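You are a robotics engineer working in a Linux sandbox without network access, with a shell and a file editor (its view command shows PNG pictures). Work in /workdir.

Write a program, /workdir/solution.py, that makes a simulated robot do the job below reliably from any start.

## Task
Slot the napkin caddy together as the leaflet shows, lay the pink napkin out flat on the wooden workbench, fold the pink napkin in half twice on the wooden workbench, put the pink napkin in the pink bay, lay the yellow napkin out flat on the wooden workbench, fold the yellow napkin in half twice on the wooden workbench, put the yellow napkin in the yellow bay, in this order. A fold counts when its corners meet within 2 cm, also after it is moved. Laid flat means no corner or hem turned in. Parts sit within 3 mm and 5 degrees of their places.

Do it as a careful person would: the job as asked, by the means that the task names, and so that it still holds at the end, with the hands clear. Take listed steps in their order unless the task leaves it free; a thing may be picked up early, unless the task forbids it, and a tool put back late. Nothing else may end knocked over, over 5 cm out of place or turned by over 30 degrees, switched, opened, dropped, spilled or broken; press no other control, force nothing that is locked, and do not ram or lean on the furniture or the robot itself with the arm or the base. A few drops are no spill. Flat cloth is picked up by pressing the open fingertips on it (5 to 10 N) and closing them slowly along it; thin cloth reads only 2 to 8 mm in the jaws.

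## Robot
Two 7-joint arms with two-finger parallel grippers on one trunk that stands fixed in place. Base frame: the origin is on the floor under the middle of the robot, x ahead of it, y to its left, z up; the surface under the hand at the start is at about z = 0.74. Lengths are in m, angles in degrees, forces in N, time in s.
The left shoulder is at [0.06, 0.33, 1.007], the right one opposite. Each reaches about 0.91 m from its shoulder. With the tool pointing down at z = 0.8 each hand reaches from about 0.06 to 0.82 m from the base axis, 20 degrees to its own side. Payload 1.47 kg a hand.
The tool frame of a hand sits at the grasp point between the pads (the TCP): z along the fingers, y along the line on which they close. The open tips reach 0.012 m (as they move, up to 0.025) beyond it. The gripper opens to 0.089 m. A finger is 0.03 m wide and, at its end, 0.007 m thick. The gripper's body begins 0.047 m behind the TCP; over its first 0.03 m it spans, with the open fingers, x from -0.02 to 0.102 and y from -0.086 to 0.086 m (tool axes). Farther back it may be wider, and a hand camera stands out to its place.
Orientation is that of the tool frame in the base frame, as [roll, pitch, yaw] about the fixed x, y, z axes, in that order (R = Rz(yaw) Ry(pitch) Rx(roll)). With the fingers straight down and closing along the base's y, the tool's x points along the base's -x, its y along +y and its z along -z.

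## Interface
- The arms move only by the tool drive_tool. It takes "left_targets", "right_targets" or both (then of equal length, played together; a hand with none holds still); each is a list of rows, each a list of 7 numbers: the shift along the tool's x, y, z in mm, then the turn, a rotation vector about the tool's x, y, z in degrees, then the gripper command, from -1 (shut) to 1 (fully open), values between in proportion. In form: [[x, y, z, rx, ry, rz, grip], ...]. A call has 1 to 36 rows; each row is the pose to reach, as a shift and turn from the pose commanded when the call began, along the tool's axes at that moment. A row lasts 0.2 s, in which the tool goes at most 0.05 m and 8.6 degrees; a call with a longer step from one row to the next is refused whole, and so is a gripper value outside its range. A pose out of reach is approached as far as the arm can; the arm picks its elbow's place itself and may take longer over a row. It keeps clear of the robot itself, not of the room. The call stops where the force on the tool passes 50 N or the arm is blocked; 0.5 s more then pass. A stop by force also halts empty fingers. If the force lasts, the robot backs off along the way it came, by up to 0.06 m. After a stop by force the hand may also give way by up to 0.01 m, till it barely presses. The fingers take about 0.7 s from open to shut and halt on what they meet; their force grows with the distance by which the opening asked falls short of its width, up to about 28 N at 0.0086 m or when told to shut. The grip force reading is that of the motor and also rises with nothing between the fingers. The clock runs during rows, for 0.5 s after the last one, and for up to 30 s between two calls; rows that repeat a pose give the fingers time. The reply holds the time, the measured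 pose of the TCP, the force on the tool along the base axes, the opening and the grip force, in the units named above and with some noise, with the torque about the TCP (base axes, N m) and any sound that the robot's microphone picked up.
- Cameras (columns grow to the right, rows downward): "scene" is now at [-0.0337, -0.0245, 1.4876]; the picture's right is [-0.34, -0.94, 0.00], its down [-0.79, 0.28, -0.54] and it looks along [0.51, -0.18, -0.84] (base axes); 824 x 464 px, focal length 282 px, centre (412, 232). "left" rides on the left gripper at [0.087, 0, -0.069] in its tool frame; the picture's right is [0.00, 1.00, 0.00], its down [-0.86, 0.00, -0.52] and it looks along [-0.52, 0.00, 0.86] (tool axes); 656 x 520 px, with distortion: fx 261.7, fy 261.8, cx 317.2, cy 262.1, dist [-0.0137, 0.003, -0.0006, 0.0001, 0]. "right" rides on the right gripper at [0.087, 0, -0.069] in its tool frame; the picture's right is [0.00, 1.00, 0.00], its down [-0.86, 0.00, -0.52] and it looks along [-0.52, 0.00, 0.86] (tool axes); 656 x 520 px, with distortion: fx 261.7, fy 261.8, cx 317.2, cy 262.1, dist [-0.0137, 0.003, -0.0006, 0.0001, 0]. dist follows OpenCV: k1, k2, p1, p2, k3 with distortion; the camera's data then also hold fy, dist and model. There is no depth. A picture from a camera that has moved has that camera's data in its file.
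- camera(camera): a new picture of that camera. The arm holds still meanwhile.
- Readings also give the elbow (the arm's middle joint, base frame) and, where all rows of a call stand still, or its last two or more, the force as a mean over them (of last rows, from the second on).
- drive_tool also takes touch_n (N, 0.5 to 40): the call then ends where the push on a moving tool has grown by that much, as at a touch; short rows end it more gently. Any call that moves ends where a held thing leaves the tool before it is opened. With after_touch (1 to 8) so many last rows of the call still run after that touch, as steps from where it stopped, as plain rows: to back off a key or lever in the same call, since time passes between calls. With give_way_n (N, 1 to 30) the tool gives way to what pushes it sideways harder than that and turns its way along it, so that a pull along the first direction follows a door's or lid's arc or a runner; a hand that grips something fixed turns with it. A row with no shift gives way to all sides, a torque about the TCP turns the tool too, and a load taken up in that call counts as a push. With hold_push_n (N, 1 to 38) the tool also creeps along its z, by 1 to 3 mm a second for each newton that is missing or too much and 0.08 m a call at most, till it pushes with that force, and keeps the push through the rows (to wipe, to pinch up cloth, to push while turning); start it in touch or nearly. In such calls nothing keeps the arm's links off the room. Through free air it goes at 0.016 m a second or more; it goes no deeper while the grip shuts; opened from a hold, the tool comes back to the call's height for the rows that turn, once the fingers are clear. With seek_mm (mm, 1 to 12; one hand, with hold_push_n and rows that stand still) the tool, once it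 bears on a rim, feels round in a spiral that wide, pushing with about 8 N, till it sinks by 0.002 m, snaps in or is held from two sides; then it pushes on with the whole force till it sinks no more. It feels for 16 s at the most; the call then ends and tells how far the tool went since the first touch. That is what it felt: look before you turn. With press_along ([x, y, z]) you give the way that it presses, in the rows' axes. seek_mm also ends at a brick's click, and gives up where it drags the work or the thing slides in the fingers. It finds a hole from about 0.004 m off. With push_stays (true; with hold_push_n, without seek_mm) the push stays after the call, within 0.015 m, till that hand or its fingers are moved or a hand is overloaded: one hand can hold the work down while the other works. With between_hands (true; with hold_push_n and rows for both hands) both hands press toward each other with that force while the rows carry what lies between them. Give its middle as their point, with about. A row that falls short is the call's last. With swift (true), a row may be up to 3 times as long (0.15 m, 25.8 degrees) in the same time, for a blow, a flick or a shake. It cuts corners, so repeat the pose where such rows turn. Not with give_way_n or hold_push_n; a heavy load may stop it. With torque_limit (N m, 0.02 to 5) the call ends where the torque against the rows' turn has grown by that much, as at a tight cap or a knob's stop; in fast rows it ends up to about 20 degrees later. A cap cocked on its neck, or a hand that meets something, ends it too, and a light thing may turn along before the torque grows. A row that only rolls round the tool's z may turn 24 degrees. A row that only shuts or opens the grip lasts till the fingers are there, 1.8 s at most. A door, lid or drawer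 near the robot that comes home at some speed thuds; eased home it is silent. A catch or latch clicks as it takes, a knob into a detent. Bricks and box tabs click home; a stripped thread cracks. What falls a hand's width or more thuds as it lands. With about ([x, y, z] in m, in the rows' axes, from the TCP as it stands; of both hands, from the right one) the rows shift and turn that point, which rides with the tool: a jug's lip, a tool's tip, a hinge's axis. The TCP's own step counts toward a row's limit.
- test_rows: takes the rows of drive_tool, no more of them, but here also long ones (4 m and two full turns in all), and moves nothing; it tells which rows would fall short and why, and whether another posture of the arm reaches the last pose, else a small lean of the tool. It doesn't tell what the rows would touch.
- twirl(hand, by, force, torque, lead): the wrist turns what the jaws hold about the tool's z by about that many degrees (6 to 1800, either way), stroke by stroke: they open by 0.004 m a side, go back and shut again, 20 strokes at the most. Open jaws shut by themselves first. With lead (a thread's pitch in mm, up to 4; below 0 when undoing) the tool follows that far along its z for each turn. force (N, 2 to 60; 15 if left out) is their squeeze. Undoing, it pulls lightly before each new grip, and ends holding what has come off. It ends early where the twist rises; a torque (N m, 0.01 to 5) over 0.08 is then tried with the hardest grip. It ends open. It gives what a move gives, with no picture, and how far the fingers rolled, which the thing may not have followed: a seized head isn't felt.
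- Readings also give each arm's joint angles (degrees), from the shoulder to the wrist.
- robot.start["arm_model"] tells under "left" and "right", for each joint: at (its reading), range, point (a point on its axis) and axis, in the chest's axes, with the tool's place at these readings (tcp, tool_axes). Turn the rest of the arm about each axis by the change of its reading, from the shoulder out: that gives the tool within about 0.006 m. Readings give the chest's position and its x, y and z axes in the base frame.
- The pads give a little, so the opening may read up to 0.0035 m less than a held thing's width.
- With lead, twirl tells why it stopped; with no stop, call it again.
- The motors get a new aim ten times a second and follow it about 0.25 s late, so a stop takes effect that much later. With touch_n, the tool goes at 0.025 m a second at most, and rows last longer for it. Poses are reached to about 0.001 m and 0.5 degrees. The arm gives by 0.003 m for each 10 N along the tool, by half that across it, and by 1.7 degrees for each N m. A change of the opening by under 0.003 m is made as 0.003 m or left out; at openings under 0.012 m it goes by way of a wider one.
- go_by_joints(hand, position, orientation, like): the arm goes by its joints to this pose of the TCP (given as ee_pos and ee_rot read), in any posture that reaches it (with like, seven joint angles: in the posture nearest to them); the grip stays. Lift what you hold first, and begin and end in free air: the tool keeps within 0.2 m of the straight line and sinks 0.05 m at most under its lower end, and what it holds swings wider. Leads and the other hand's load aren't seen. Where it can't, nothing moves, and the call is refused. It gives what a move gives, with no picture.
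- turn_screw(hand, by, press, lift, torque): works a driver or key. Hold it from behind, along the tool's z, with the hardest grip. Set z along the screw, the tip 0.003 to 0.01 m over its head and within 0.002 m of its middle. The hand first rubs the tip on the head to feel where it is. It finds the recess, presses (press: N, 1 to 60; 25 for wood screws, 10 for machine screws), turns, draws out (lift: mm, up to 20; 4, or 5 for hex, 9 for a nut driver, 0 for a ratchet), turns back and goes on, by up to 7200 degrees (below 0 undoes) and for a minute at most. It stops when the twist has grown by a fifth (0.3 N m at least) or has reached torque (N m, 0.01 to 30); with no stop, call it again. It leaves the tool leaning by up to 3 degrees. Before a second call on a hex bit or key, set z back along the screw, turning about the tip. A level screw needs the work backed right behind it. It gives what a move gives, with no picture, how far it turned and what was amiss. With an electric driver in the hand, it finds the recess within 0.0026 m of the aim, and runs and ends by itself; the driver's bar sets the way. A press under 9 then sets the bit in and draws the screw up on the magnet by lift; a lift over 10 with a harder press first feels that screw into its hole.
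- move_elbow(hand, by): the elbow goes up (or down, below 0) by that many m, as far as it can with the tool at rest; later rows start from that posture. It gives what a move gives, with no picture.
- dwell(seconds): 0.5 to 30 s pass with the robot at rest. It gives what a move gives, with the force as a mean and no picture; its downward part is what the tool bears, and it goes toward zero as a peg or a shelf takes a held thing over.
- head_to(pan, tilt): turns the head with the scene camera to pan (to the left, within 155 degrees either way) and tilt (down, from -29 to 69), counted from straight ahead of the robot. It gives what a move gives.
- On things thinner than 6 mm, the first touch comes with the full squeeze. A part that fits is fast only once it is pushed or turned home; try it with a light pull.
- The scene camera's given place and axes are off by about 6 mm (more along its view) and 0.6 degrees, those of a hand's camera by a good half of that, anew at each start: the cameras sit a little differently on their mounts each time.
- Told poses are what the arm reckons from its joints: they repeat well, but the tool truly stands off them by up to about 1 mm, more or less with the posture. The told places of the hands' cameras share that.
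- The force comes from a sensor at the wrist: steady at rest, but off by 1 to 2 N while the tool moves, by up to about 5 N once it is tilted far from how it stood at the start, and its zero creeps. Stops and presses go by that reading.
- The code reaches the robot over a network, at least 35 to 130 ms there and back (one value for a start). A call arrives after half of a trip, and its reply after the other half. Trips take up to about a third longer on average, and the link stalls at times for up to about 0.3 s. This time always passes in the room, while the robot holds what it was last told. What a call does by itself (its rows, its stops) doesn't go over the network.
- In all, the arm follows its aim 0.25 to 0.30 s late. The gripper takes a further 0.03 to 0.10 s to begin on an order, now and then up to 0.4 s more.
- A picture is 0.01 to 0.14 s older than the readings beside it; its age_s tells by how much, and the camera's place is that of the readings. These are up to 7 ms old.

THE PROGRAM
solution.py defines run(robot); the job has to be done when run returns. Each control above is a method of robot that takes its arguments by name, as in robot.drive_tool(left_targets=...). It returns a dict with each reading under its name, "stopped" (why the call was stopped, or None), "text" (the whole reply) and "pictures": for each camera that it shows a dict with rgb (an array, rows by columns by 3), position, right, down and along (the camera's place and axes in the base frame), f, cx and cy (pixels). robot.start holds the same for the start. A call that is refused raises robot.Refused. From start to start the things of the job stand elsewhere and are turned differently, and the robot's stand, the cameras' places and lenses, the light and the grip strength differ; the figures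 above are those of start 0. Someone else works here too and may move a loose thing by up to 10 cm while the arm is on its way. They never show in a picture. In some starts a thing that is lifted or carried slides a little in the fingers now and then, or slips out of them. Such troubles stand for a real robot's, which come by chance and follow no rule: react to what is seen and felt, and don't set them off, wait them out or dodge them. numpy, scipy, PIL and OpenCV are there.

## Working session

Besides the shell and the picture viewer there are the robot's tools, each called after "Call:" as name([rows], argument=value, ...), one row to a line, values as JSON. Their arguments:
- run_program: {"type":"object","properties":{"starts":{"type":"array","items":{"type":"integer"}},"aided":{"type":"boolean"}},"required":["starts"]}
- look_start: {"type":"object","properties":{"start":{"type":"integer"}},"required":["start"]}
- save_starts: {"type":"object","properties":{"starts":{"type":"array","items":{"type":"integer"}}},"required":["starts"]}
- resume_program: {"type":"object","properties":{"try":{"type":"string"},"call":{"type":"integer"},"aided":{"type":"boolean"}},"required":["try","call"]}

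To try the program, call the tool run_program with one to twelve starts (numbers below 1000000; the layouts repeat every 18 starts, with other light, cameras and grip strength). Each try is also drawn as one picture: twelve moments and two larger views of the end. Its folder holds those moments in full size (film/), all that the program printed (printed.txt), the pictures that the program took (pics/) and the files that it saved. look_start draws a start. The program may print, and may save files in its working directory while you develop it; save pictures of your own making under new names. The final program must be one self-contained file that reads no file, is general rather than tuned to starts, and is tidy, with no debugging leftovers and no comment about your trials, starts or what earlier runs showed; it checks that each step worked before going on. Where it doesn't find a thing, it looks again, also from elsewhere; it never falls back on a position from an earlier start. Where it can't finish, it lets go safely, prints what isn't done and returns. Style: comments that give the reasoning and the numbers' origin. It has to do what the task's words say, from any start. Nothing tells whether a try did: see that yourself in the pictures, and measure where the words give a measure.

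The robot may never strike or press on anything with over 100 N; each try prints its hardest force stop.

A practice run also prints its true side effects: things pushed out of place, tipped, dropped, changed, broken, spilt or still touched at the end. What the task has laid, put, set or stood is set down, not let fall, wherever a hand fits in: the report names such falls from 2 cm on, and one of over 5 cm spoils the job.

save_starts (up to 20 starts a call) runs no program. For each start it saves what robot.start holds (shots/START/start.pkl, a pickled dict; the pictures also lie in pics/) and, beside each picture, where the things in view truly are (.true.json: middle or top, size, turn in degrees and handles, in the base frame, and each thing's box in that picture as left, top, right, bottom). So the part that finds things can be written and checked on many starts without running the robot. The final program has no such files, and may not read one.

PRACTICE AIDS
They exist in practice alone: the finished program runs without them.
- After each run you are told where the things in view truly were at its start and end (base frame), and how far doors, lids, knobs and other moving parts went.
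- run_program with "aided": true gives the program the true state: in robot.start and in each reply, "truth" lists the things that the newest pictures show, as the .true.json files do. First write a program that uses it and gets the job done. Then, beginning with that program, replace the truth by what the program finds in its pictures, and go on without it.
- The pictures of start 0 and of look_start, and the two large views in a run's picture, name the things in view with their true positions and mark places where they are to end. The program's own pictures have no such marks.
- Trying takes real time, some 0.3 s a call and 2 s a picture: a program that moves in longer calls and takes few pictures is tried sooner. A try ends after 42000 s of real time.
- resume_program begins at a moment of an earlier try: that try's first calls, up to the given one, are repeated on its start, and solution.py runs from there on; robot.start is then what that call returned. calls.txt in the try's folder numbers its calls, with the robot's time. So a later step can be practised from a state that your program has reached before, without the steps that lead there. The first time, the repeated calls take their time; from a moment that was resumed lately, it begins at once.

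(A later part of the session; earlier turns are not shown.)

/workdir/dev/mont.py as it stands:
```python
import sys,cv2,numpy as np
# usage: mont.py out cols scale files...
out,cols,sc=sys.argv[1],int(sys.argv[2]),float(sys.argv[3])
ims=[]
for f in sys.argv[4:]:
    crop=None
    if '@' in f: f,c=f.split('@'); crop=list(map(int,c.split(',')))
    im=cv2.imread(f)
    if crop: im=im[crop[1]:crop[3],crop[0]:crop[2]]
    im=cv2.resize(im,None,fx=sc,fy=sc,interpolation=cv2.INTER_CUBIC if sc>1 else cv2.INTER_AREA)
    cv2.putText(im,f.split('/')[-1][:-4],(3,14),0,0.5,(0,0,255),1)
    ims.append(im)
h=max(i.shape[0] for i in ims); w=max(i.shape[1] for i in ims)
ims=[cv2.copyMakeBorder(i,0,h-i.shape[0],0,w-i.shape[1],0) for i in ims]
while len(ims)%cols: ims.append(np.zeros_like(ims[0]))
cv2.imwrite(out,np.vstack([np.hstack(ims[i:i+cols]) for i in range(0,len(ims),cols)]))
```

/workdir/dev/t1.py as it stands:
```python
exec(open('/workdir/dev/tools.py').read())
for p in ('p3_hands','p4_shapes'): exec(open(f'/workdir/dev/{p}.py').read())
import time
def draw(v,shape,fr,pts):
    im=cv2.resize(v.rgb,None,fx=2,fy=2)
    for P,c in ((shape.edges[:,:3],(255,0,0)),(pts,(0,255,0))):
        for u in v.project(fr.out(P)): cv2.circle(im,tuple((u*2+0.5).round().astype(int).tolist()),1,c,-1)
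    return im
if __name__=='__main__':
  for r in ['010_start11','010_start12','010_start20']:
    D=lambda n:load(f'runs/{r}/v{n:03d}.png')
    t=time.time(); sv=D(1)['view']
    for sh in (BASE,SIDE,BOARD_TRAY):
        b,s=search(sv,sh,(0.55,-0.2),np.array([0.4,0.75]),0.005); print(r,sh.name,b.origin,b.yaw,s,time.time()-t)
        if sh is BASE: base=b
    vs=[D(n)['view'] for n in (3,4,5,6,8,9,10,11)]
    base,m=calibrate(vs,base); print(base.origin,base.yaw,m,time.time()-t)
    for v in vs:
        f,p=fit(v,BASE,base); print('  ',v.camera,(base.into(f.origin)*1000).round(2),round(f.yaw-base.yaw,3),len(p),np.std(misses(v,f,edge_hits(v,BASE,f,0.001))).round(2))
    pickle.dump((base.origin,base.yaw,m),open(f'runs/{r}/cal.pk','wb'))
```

```bash
cd /workdir && cat dev/p5_assembly.py
```

```text
BENCH_MIDDLE, BENCH_HALF = (0.55, -0.2), np.array([0.4, 0.8])      # all that the arms can work on
LOOKOUTS = [("right", (0.5, -0.3)), ("left", (0.5, 0.1)), ("right", (0.45, -0.65))]
OVER_PARTS = 0.89           # fingertips reach 0.025 lower, and the tallest part stands up to 0.848


def nearer_hand(xy):
    return min(HANDS, key=lambda h: np.linalg.norm(SHOULDER[h] - xy[:2]))


def places_to_try(worker, shape, last=None):
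    """Where a thing may be: where it last was, else as the head sees it, else as the hands see it from high up."""
    if last is not None:
        yield last
    worker.park(*HANDS)
    yield search(worker.view("scene"), shape, BENCH_MIDDLE, BENCH_HALF, 0.005)[0]
    for hand, xy in LOOKOUTS:
        found, score = search(worker.look(hand, xy, 0.42, wound(hand, xy, 180)), shape, xy, np.array([0.35, 0.5]))
        if score > 0.5:
            yield found


def from_above(worker, frame, height, hand=None):
    """A picture of a thing with its length across the picture, where the lens sees farthest."""
    hand = hand or nearer_hand(frame.xy)
    return worker.look(hand, frame.xy, height, wound(hand, frame.xy, frame.yaw + 90, 180))


def base_in(view, guess):
    """The base as this picture shows it, or None. It is searched for anew if it isn't at the guess."""
    for attempt in range(2):
        frame, points = fit(view, BASE, guess)
        # Of 316 edge points, a hand with a part in it still leaves over 130 in view, on both bays.
        if len(points) > 110 and min((points[:, 0] > 0).sum(), (points[:, 0] < 0).sum()) > 25:
            return frame
        if attempt == 0:
            guess, _ = search(view, BASE, guess.xy, 0.32)
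    return None


def find_caddy(worker, hand=None):
    for guess in places_to_try(worker, BASE, worker.caddy):
        view = from_above(worker, guess, 0.3, hand)
        found = base_in(view, guess)
        if found is not None:
            worker.caddy = found
            return view
    raise Failed("the caddy's base was not found")


def calibrate_cameras(worker):
    """Each hand looks at the base from several sides and heights, also off its middle, or a turn of the
    camera could not be told from a turn of the base. If it is moved meanwhile, the pictures disagree."""
    plan = {"left": ((-0.12, 0.1, 90, 0.32), (0.12, 0.15, 90, 0.32), (0, 0, 90, 0.18), (0, 0.05, 15, 0.3), (0, 0.15, 185, 0.28)),
            "right": ((0.12, 0, -90, 0.3), (-0.12, 0, -90, 0.3), (0, 0, -90, 0.18), (0, -0.12, -180, 0.28), (0, 0, -270, 0.28))}
    for _ in range(3):
        find_caddy(worker)
        views = [worker.look(hand, worker.caddy.xy + [x, y], height, yaw) for hand in HANDS for x, y, yaw, height in plan[hand]]
        base, mounts, strain = calibrate(views, worker.caddy)
        log('CAL', base.origin, base.yaw, mounts, strain)
        if strain < 1.5:
            worker.mounts.update(mounts)
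            worker.caddy = Frame.level(base.xy, BASE_Z, base.yaw)
            return
    raise Failed("the hand cameras could not be calibrated")


def find_side(worker):
    """A side that stands beside the base, with its grooves toward its frame's +y."""
    for guess in places_to_try(worker, SIDE, worker.last_seen.get(SIDE)):
        view = from_above(worker, guess, 0.28)
        guess, _ = search(view, SIDE, guess.xy, 0.3, 0.003)
        frame, points = max((fit(view, SIDE, guess.nudged([0, 0, 0, 0, 0, turn])) for turn in (0, 180)), key=lambda f: len(f[1]))
        log('side', frame.origin, frame.yaw, len(points))
        if len(points) > 0.65 * len(SIDE.edges) and abs(worker.caddy.into(frame.origin)[1]) > SIDE_Y + 0.01:
            worker.last_seen[SIDE] = frame
            return frame
    raise Failed("a side was not found")


def board_in(view, shape, guess, reach):
    """A board that stands in its tray near the guess, or None. Both faces of its top must show
    farther out than the cleats that hold it, which would else pass for a board."""
    frame, _ = fit(view, shape, guess, reaches=(reach, 0.005, 0.003))
    top = edge_hits(view, shape, frame, 0.003)[0]
    top = top[(top[:, 2] > 0) & (np.abs(top[:, 0]) > 0.04)]
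    log(shape.name, frame.origin, frame.yaw, (top[:, 1] > 0).sum(), (top[:, 1] < 0).sum())
    return frame if min((top[:, 1] > 0).sum(), (top[:, 1] < 0).sum()) > 6 else None


def find_board(worker, shape):
    """The divider, or the nearer of the end boards that are left in the tray."""
    for guess in places_to_try(worker, DIVIDER, worker.last_seen.get(DIVIDER)):
        xy = guess.xy - [BOARD_PITCH, 0]
        hand = nearer_hand(xy)
        inward = 90 if hand == "left" else -90          # the camera leads, which saves reach
        view = worker.look(hand, xy, 0.34, inward)
        tray, score = search(view, BOARD_TRAY, xy, 0.25)
        log('tray', tray.origin, tray.yaw, score)
        if score < 0.65:
            continue
        slots = [tray.nudged([1000 * BOARD_PITCH * k, 0, 0, 0, 0, 90]) for k in (-1, 0, 1)]
        worker.last_seen[DIVIDER] = slots[2]
        for slot in slots[2:] if shape is DIVIDER else slots[:2]:
            view = worker.look(hand, slot.xy, 0.27, inward + wrap(slot.yaw - 90, 180))
            frame = board_in(view, shape, slot, 0.018)
            if frame is not None:
                return frame
    raise Failed("the " + shape.name + " was not found")


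def grip_pose(hand, shape, frame, flip, pitch, gap=0.0):
    """Over a part's middle, with the fingertips 20 mm down its faces."""
    return pose(frame.xy, frame.origin[2] + shape.height + 0.005, wound(hand, frame.xy, frame.yaw + flip), pitch, 0, gap)


def sighting_place(caddy, shape, target, camera_side):
    """Where a held part stands out against the base: a side over the bays, a board with the end
    that is under the camera over the pink one. Its underside then clears the sides by 13 mm."""
    if shape is SIDE:
        spot = caddy.out(caddy.into(target.origin) * [1, 0.6, 1])
    else:
        spot = caddy.out([-0.07, 0, 0]) - 0.06 * np.append(unit(camera_side[:2]), 0)
    return Frame(spot + [0, 0, 0.045], target.axes)


def choose_grip(caddy, shape, source, targets):
    """The place, hand, way round and lean with which the arm reaches all it has to, as upright as may be."""
    options = []
    for target, hand, flip, pitch in itertools.product(targets, HANDS, (0, 180), (0, 10, 20, 30, 40, 50)):
        sighted = sighting_place(caddy, shape, target, -direction(target.yaw + flip))
        poses = [grip_pose(hand, shape, frame, flip, pitch) for frame in (source, sighted, target)]
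        if all(reachable(hand, pose(q, z, *q[3:]), 0.04) for q in poses for z in (q[2], TRAVEL_Z)):
            winding = max(abs(q[3] - wrist_middle(hand, q)) for q in poses)
            spare = min(reach_left(hand, q) for q in poses)
            cost = pitch + np.abs(np.diff([q[3] for q in poses])).sum() / 4 + winding / 20 - 200 * min(spare, 0.05)
            options.append((cost, len(options), (target, hand, flip, pitch)))
    if not options:
        raise Failed("no hand reaches both the " + shape.name + " and its place")
    return min(options)[2]


class Carried:
    """A rigid part in a hand."""

    def __init__(self, worker, hand, shape, frame):
        self.worker, self.hand, self.shape = worker, hand, shape
        self.seen_at(frame)

    def seen_at(self, frame):
        self.part, self.tool = frame, self.worker.tool(self.hand)

    def frame(self):
        return self.part.carried(self.tool, self.worker.tool(self.hand))

    def held(self):
        return abs(self.worker.opening(self.hand) - self.shape.thickness) < 0.003

    def pose_for(self, frame):
        """The hand's pose that brings the part to a frame."""
        tool = self.tool.carried(self.part, frame)
        yaw, pitch, roll = Rotation.from_matrix(tool.axes @ FINGERS_DOWN).as_euler("ZYX", degrees=True)
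        return pose(tool.xy, tool.origin[2], wound(self.hand, tool.xy, yaw), pitch, -roll, 0)

    def bring(self, goal, height):
        self.worker.go(self.hand, pose(z=height), pose(goal, height, *goal[3:]), goal, goal, goal, step=0.03)
        return self.held()


def take_part(worker, hand, shape, frame, flip, pitch):
    """Looks once more from just above, then grips and lifts a little. Returns None if that fails."""
    worker.park(other(hand))
    grip = grip_pose(hand, shape, frame, flip, pitch, 0.03)
    worker.travel({hand: pose(grip, OVER_PARTS, *grip[3:])})
    view = worker.view(hand)
    if shape is SIDE:
        frame, points = fit(view, SIDE, frame)
        frame = frame if len(points) > 90 else None
    else:
        frame = board_in(view, shape, frame, 0.008)
    if frame is None:
        return None
    grip = grip_pose(hand, shape, frame, flip, pitch, 0.03)
    worker.go(hand, pose(grip, OVER_PARTS, *grip[3:]))
    if not worker.go(hand, grip, step=0.01, touch_n=8):
        worker.still({hand: [0, 0]})
        part = Carried(worker, hand, shape, frame)
        if part.held():
            worker.shift(hand, [0, 0, 0.02], step=0.01)
        if part.held():
            return part
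    worker.still({hand: [0.03]})
    worker.go(hand, pose(z=OVER_PARTS))
    return None


def sight(part, place):
    """Measures the held part and the base in one picture, so that the camera's own error drops out."""
    worker, hand, shape = part.worker, part.hand, part.shape
    model = SIDE if shape is SIDE else board_shape(shape.name, shape.height, "teal" if shape is DIVIDER else "wood on pink")
    for _ in range(4):
        target = place(worker.caddy)
        camera_side = tool_axes(part.pose_for(target))[:, 0]
        if not part.bring(part.pose_for(sighting_place(worker.caddy, shape, target, camera_side)), TRAVEL_Z):
            return False
        view = worker.view(hand)
        base = base_in(view, worker.caddy)
        if base is None:
            worker.go(hand, pose(z=1.02), pose(), pose())
            worker.caddy = base_in(worker.view(hand), worker.caddy) or worker.caddy
            continue
        moved = np.linalg.norm(base.xy - worker.caddy.xy)
        log('base', (worker.caddy.into(base.origin) * 1000).round(2), base.yaw - worker.caddy.yaw)
        worker.caddy = base
        if moved < 0.015:
            # The pads fix a part across its thickness; along them it may have slid.
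            doubt = (10, 1, 3, 0, 3, 0.5) if shape is SIDE else (10, 1, 0, 0, 0, 0.5)
            found, points = fit(view, model, part.frame(), doubt, (0.012 if shape is SIDE else 0.006, 0.003, 0.0012))
            log('held', (part.frame().into(found.origin) * 1000).round(2), Rotation.from_matrix(part.frame().axes.T @ found.axes).as_rotvec(degrees=True).round(2), len(points), (np.abs(points[:, 0]) > 0.087).sum())
            if len(points) > 30:
                part.seen_at(found)
            return True
    return False


def caught_ends(shape, off):
    """Which ends of a part land on the rim if it is off by (along, across, across at an end through a
    turn). Grooves leave 0.5 mm each way; the dowels' round tips guide a hole in from a little farther."""
    ends = np.array([-1, 1])
    along, across = off[..., :1], np.abs(off[..., 1:2] + ends * off[..., 2:])
    return np.hypot(along, across) > 0.0008 if shape is SIDE else (ends * along > 0.0005) | (across > 0.0005)


def feel_in(part, seat):
    """Dips the part 2 mm into its joints, no more: on a rim it would tip in the pads. Force and torque tell
    which end is caught, that rules out guesses at the true seat, and the best one left is tried next."""
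    worker, hand = part.worker, part.hand
    rim = DOWEL_HEIGHT if part.shape is SIDE else SIDE.height
    along, across, _ = turn_z(seat[3]).T
    to_pose = np.zeros((3, 7))
    to_pose[0, :3], to_pose[1, :3], to_pose[2, 3] = along, across, np.degrees(1 / BAY_X)
    guesses = np.random.default_rng(0).normal(0, [0.0009, 0.0008, 0.0005], (1500, 3))
    odds, aim = np.ones(len(guesses)), np.zeros(3)
    for _ in range(8):
        above = seat + aim @ to_pose + pose((0, 0), rim + 0.005, 0, 0, 0, 0)
        worker.go(hand, pose(z=max(above[2], worker.aim[hand][2])), pose(above, KEEP, *above[3:]), above, above, above, step=0.03)
        force, torque = worker.force(hand), worker.torque(hand)
        for height in (0.002, 0, -0.0022):
            worker.go(hand, pose(z=seat[2] + rim + height), pose(), pose(), pose())
            push = (worker.force(hand) - force)[2]
            if push > 1.3:              # three times the noise of a reading at rest
                break
        else:
            return True
        lever = -(worker.torque(hand) - torque) @ across / push
        off = worker.at(hand) - seat
        off = np.array([off[:3] @ along, off[:3] @ across, np.radians(off[3]) * BAY_X])
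        log('caught', (aim * 1000).round(2), (off * 1000).round(2), height, push, lever)
        odds *= np.where((caught_ends(part.shape, off - guesses) == [lever < 0.035, lever > -0.035]).all(1), 1, 0.05)
        aim = guesses[(~caught_ends(part.shape, guesses[:, None] - guesses).any(2) @ odds).argmax()]
    return False


def press_home(part, seat):
    """Down to the base and a firm push. True if the part got there, give or take a slide in the pads."""
    worker, hand = part.worker, part.hand
    worker.go(hand, pose(z=seat[2] - 0.004), step=0.004, touch_n=8)
    log('down', (worker.at(hand) - seat) * [1000, 1000, 1000, 1, 1, 1, 1])
    if worker.at(hand)[2] - seat[2] < 0.008:
        worker.still({hand: [0] * 4}, hold_push_n=12, press_along=(tool_axes(seat).T @ [0, 0, -1]).tolist())
    return part.held() and worker.at(hand)[2] - seat[2] < 0.006


def put_back(part, source):
    """Stands a part where it came from, which also sets it straight for the next grip."""
    worker, hand, goal = part.worker, part.hand, part.pose_for(source)
    if part.held() and part.bring(pose(goal, goal[2] + 0.025, *goal[3:]), TRAVEL_Z):
        worker.go(hand, pose(z=goal[2] - 0.004), step=0.004, touch_n=8)
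    worker.still({hand: [0.03]})
    worker.go(hand, pose(z=TRAVEL_Z))


def check_top(worker, hand, shape, place):
    """Presses on a part's top with the shut fingertips: that seats it and measures its height."""
    touching = BASE_Z + shape.height + TIP_REACH
    worker.go(hand, pose(z=touching + 0.02))
    upright = pose(place.xy, touching + 0.012, worker.aim[hand][3], 0, 0, 0.03)
    if not reachable(hand, upright):
        worker.park(hand)
        hand = other(hand)
        upright[3] = wound(hand, place.xy, place.yaw, 180)
    worker.travel({hand: upright})
    worker.still({hand: [0]})
    worker.go(hand, pose(z=touching - 0.008), step=0.004, touch_n=10)
    proud = worker.at(hand)[2] - touching
    log('top', proud * 1000)
    worker.go(hand, pose(z=OVER_PARTS + 0.01))
    if abs(proud) > 0.003:
        raise Failed("the %s stands %.0f mm off its seat" % (shape.name, proud * 1000))


def fit_part(worker, shape, source, places):
    """Takes a part and seats it at one of the places (functions of the base's frame), which it returns."""
    targets = [place(worker.caddy) for place in places]
    target, hand, flip, pitch = choose_grip(worker.caddy, shape, source, targets)
    place = places[targets.index(target)]
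    log('GRIP', shape.name, hand, flip, pitch)
    part = take_part(worker, hand, shape, source, flip, pitch)
    if part is None:
        return None
    source = part.part
    for _ in range(2):
        if not sight(part, place):
            break
        seat = part.pose_for(place(worker.caddy))
        if feel_in(part, seat) and press_home(part, seat):
            worker.still({hand: [0.03]})
            check_top(worker, hand, shape, place(worker.caddy))
            return place
    put_back(part, source)
    return None


def assemble(worker):
    """The leaflet's order: both sides with their grooves inward, both end boards, then the divider."""
    def at(x, y, yaw):
        return lambda base: base.nudged([1000 * x, 1000 * y, 0, 0, 0, yaw])

    steps = ((SIDE, [(0, -SIDE_Y, [0]), (0, SIDE_Y, [180])]),
             (END_BOARD, [(END_X, 0, [90, -90]), (-END_X, 0, [90, -90])]),
             (DIVIDER, [(0, 0, [90, -90])]))
    for shape, spots in steps:
        failures = 0
        while spots:
            source = find_side(worker) if shape is SIDE else find_board(worker, shape)
            places = {at(x, y, yaw): (x, y, yaws) for x, y, yaws in spots for yaw in yaws}
            done = fit_part(worker, shape, source, list(places))
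            if done:
                spots.remove(places[done])
            else:
                failures += 1
                if failures > 4:
                    raise Failed("the " + shape.name + " could not be fitted")
                find_caddy(worker)
```

```bash
cd /workdir && ls runs | tail -20 && grep -n "INBAY\|BAY\|pic" runs/048_start74/log.txt | tail -8 && grep -n "INBAY\|BAY\|pic" runs/048_start84/log.txt | tail -6 && cat dev/mock.py dev/sum.py dev/lib.py
```

```text
038_start68
039_start68
040_start68
041_start68
042_start68
043_start68
044_start62
045_start68
046_start66
047_start66
048_start73
048_start74
048_start75
048_start77
048_start80
048_start83
048_start84
048_start86
049_start86
050_start86
196:[  924  300.4 c161]    pic v025 left
207:[  983  314.2 c169]    pic v026 left
222:[ 1161  340.6 c180]    pic v027 right
233:[ 1371  361.9 c189]    pic v028 right
234:[ 1371  361.9 c189] BAY [ 0.4741 -0.1412  0.748 ] -0.08029340979704783 [  0.3905  -0.1859   0.786   -0.0803   0.     -16.       0.    ]
236:[ 1425  366.8 c191]    pic v029 right
242:[ 1451  374.5 c196]    pic v030 right
243:[ 1451  374.5 c196] STATE INBAY open 0.26 top 0.769 d [2, 5, 22, 21, 5, 23] [[0.449, -0.204, 0.749], [0.451, -0.205, 0.749], [0.451, -0.202, 0.754], [0.432, -0.191, 0.752]] 
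317:[ 1591  486.0 c256]    pic v032 right
327:[ 1717  501.8 c264]    pic v033 right
328:[ 1717  501.8 c264] BAY [ 0.4481 -0.4156  0.748 ] -11.688335111056826 [   0.3754   -0.3547    0.786  -371.6883    0.       16.        0.    ]
330:[ 1749  506.5 c266]    pic v034 right
336:[ 1769  513.7 c271]    pic v035 right
337:[ 1769  513.7 c271] STATE INBAY open 0.27 top 0.77 d [11, 3, 5, 13, 13, 3] [[0.428, -0.359, 0.761], [0.432, -0.351, 0.754], [0.435, -0.351, 0.752], [0.43, -0.349, 0.752]] 
exec(open('/workdir/dev/lib.py').read())
if os.path.exists('/workdir/dev/p9_run.py'): exec(open('/workdir/dev/p9_run.py').read())
class Refused(Exception): pass
class Mock:
    Refused=Refused
    def __init__(s):
        s.q={'left':pose((0.3,0.4),1.0,180,0,0,0.089),'right':pose((0.3,-0.4),1.0,-180,0,0,0.089)}; s.start=s.read(); s.worst={}; s.tag=''
    def read(s):
        r={'stopped':None}
        for h,q in s.q.items():
            w=q[3]-wrist_middle(h,q)
            r.update({h+'_ee_pos':q[:3].tolist(),h+'_ee_rot':Rotation.from_matrix(tool_axes(q)).as_euler('xyz',degrees=True).tolist(),h+'_opening':max(q[6],0.002),h+'_contact_force':[0,0,0],h+'_joint angles':[0]*6+[w if h=='left' else -w]})
        return r
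    def note(s,h,q):
        for k,v in (('reach',reach_left(h,q)),('room',room_left(h,q)),('wrist',168-abs(q[3]-wrist_middle(h,q)))):
            if v<s.worst.get((s.tag,h,k),(0,))[0]: s.worst[s.tag,h,k]=(round(v,3),q.round(3))
    def drive_tool(s,**k):
        for h in HANDS:
            rows=k.get(h+'_targets')
            if rows is None: continue
            assert 1<=len(rows)<=36
            q0=s.q[h].copy(); A=tool_axes(q0); P,Rp=q0[:3],A; q=q0
            for r in rows:
                p=q0[:3]+A@np.array(r[:3])/1000; R=A@Rotation.from_rotvec(r[3:6],degrees=True).as_matrix()
                assert np.linalg.norm(p-P)<=0.0501 and np.degrees(Rotation.from_matrix(Rp.T@R).magnitude())<=8.6,(r,s.tag)
                P,Rp=p,R; y,pi,ro=Rotation.from_matrix(R@FINGERS_DOWN).as_euler('ZYX',degrees=True)
                q=pose(p,p[2],q[3]+wrap(y-q[3]),pi,-ro,(r[6]+1)/2*FULL_GAP); s.note(h,q)
            s.q[h]=q
        return s.read()
    def go_by_joints(s,hand,position,orientation,like):
        y,pi,ro=Rotation.from_matrix(Rotation.from_euler('xyz',orientation,degrees=True).as_matrix()@FINGERS_DOWN).as_euler('ZYX',degrees=True)
        near=wrist_middle(hand,position)+(like[6] if hand=='left' else -like[6])
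        s.q[hand]=pose(position,position[2],near+wrap(y-near),pi,-ro,s.q[hand][6]); s.note(hand,s.q[hand]); return s.read()
    def dwell(s,seconds): return s.read()
class Rc:
    def __init__(s,m,size,yaw=0): s.middle=np.array(m,float); s.size=np.array(size,float); s.yaw=yaw; s.ahead=direction(yaw); s.left=direction(yaw+90); s.top=None
    def fits(s,*a): return True
if __name__=='x':
  import json
  RealRect=Rectangle
  for n in range(18):
    T=json.load(open(glob.glob(f'shots/{n}/**/*scene*.true.json',recursive=True)[0])); T=T if isinstance(T,list) else T.get('things',T); c=[t for t in T if t['name']=='napkin caddy'][0]
    r=Mock(); w=Worker(r); w.view=lambda cam:None; cyaw=[v for k,v in c.items() if 'turn' in k or 'yaw' in k][0]+90; w.caddy=Frame.level(c['centre'][:2],BASE_Z,cyaw)
    sp=Space(X0[n],X0[n]+0.3,w.caddy.xy[1]+0.37,LEFT[n]); size=[[HALF,NAPKIN]]
    def see_napkin(worker,colour,space,height=0.4):
        xy=worker.last_seen[colour]; worker.look('left',xy,height,wound('left',xy,180)); return Rc(xy,size[0])
    Rectangle=lambda o,y:o; bench_edge=lambda *a:None; base_in=lambda *a:None
    for col in ('pink','yellow'):
        w.last_seen[col]=sp.middle; sq=Rc(sp.middle,[NAPKIN]*2); size[0]=[HALF,NAPKIN]
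        r.tag='iron'; ok=[iron(w,sq,*a) for a in ((1,0.22),(1,0.115),(-1,0.22))]
        r.tag='f1'; w.last_seen[col]=sp.middle-[0.064,0]; st=first_fold(w,col,sp,sq)
        r.tag='f2'; sq=second_fold(w,col,sp,st); size[0]=[HALF,HALF]; sq.size=np.array([HALF,HALF])
        r.tag='bay'+col; put_in_bay(w,col,sp,sq)
    print(n,round(cyaw),ok,r.worst)
import sys,re
# sum.py runs... : one compact line per run
for r in sys.argv[1:]:
    out=[]; pic=''
    for l in open(r+'/log.txt'):
        m=re.match(r'\[[^\]]*c(\d+)\] (.*)',l)
        if not m: continue
        c,t=m.groups(); w=t.split()
        if not w: continue
        if w[0]=='pic': pic=str(int(w[1][1:]))
        elif w[0]=='STATE':
            if w[1]=='seen': out.append('\n  v%s c%s %s'%(pic,c,w[5]))
            elif w[1]!='peek':
                d=re.search(r' d (\[[^\]]*\])',t).group(1); out.append('**%s %s'%(w[1],d.replace(' ','')))
        elif w[0]=='RECT':
            a=re.findall(r'-?[\d.]+',t[4:]); a=[float(x) for x in a]
            if a[3]>110 and a[4]>110 and max(a[5:9])<31: out.append('R(y%.0f %.0fx%.0f g%s b%.0f d%.0f)'%(a[2],a[3],a[4],'/'.join('%.0f'%g for g in a[5:9]),a[9],a[10]))
        elif w[0]=='PAIR': out.append('%.1f'%float(w[1]))
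        elif w[0]=='TWO': out.append(w[1][:4]+'%+.0f'%float(w[-1]))
        elif w[0]=='ONE': out.append('ONE')
        elif w[0] in('PINCH','LIP','OVER','FACE','WIDTH'):
            a=re.findall(r'\d\.\d+',t); out.append(w[0][0].lower()+','.join('%.0f'%(float(x)*(1000 if float(x)>0.1 else 10000)) for x in a))
        elif w[0]=='SPACE': a=re.findall(r'-?\d\.\d+',t); out.append('SPACE '+' '.join('%.3f'%float(x) for x in a[:4]))
        elif w[0] in('IRON','DRAG','SPOILT','FAILED','BAY','NOTE'): out.append(t[:60] if w[0] in('SPOILT','FAILED','NOTE') else w[0])
        elif w[0]=='EDGE': out.append('over%.0f'%(1000*float(w[-1])))
        elif w[0]=='CAL': out.append('CAL%.1f'%float(w[-1]))
        if re.search(r'50 N|blocked|short',t): out.append('!!c%s %s'%(c,t[-70:]))
    print('==',r,' '.join(out).replace('\n ',' |'))
__name__='x'; exec(open('/workdir/dev/t1.py').read()); log=lambda *a:None; state=peek=log
import os
for p in ('p5_assembly','p6_outline','p7_flatten','p8_fold'):
    if os.path.exists(f'/workdir/dev/{p}.py'): exec(open(f'/workdir/dev/{p}.py').read())
class W: pass
def mounts(run):
    l=[x for x in open(run+'/log.txt') if ' CAL ' in x][-1]; a=re.findall(r'array\(\[([^\]]*)\]',l)
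    return {h:np.array([float(v) for v in x.split(',')]) for h,x in zip(HANDS,a)}
def cview(run,n,m=None):
    d=load(f'{run}/v{n:03d}.png'); m=m or mounts(run); d['view']=View(d['pic'],d['name'],m.get(d['name'],np.zeros(6))); return d
LEFT=[.308,.408,.558,.558,.408,.408,.408,.458,.458,.458,.458,.408,.258,.508,.458,.408,.458,.458]
X0=[.25,.25,.25,.3,.25,.25,.25,.25,.2,.2,.2,.2,.2,.25,.3,.25,.2,.2]
```

```bash
cd /workdir && python3 dev/mont.py dev/v.png 2 1.0 runs/048_start74/v029.png runs/048_start74/v030.png runs/048_start84/v034.png runs/048_start84/v035.png
```

```text
(no output)
```

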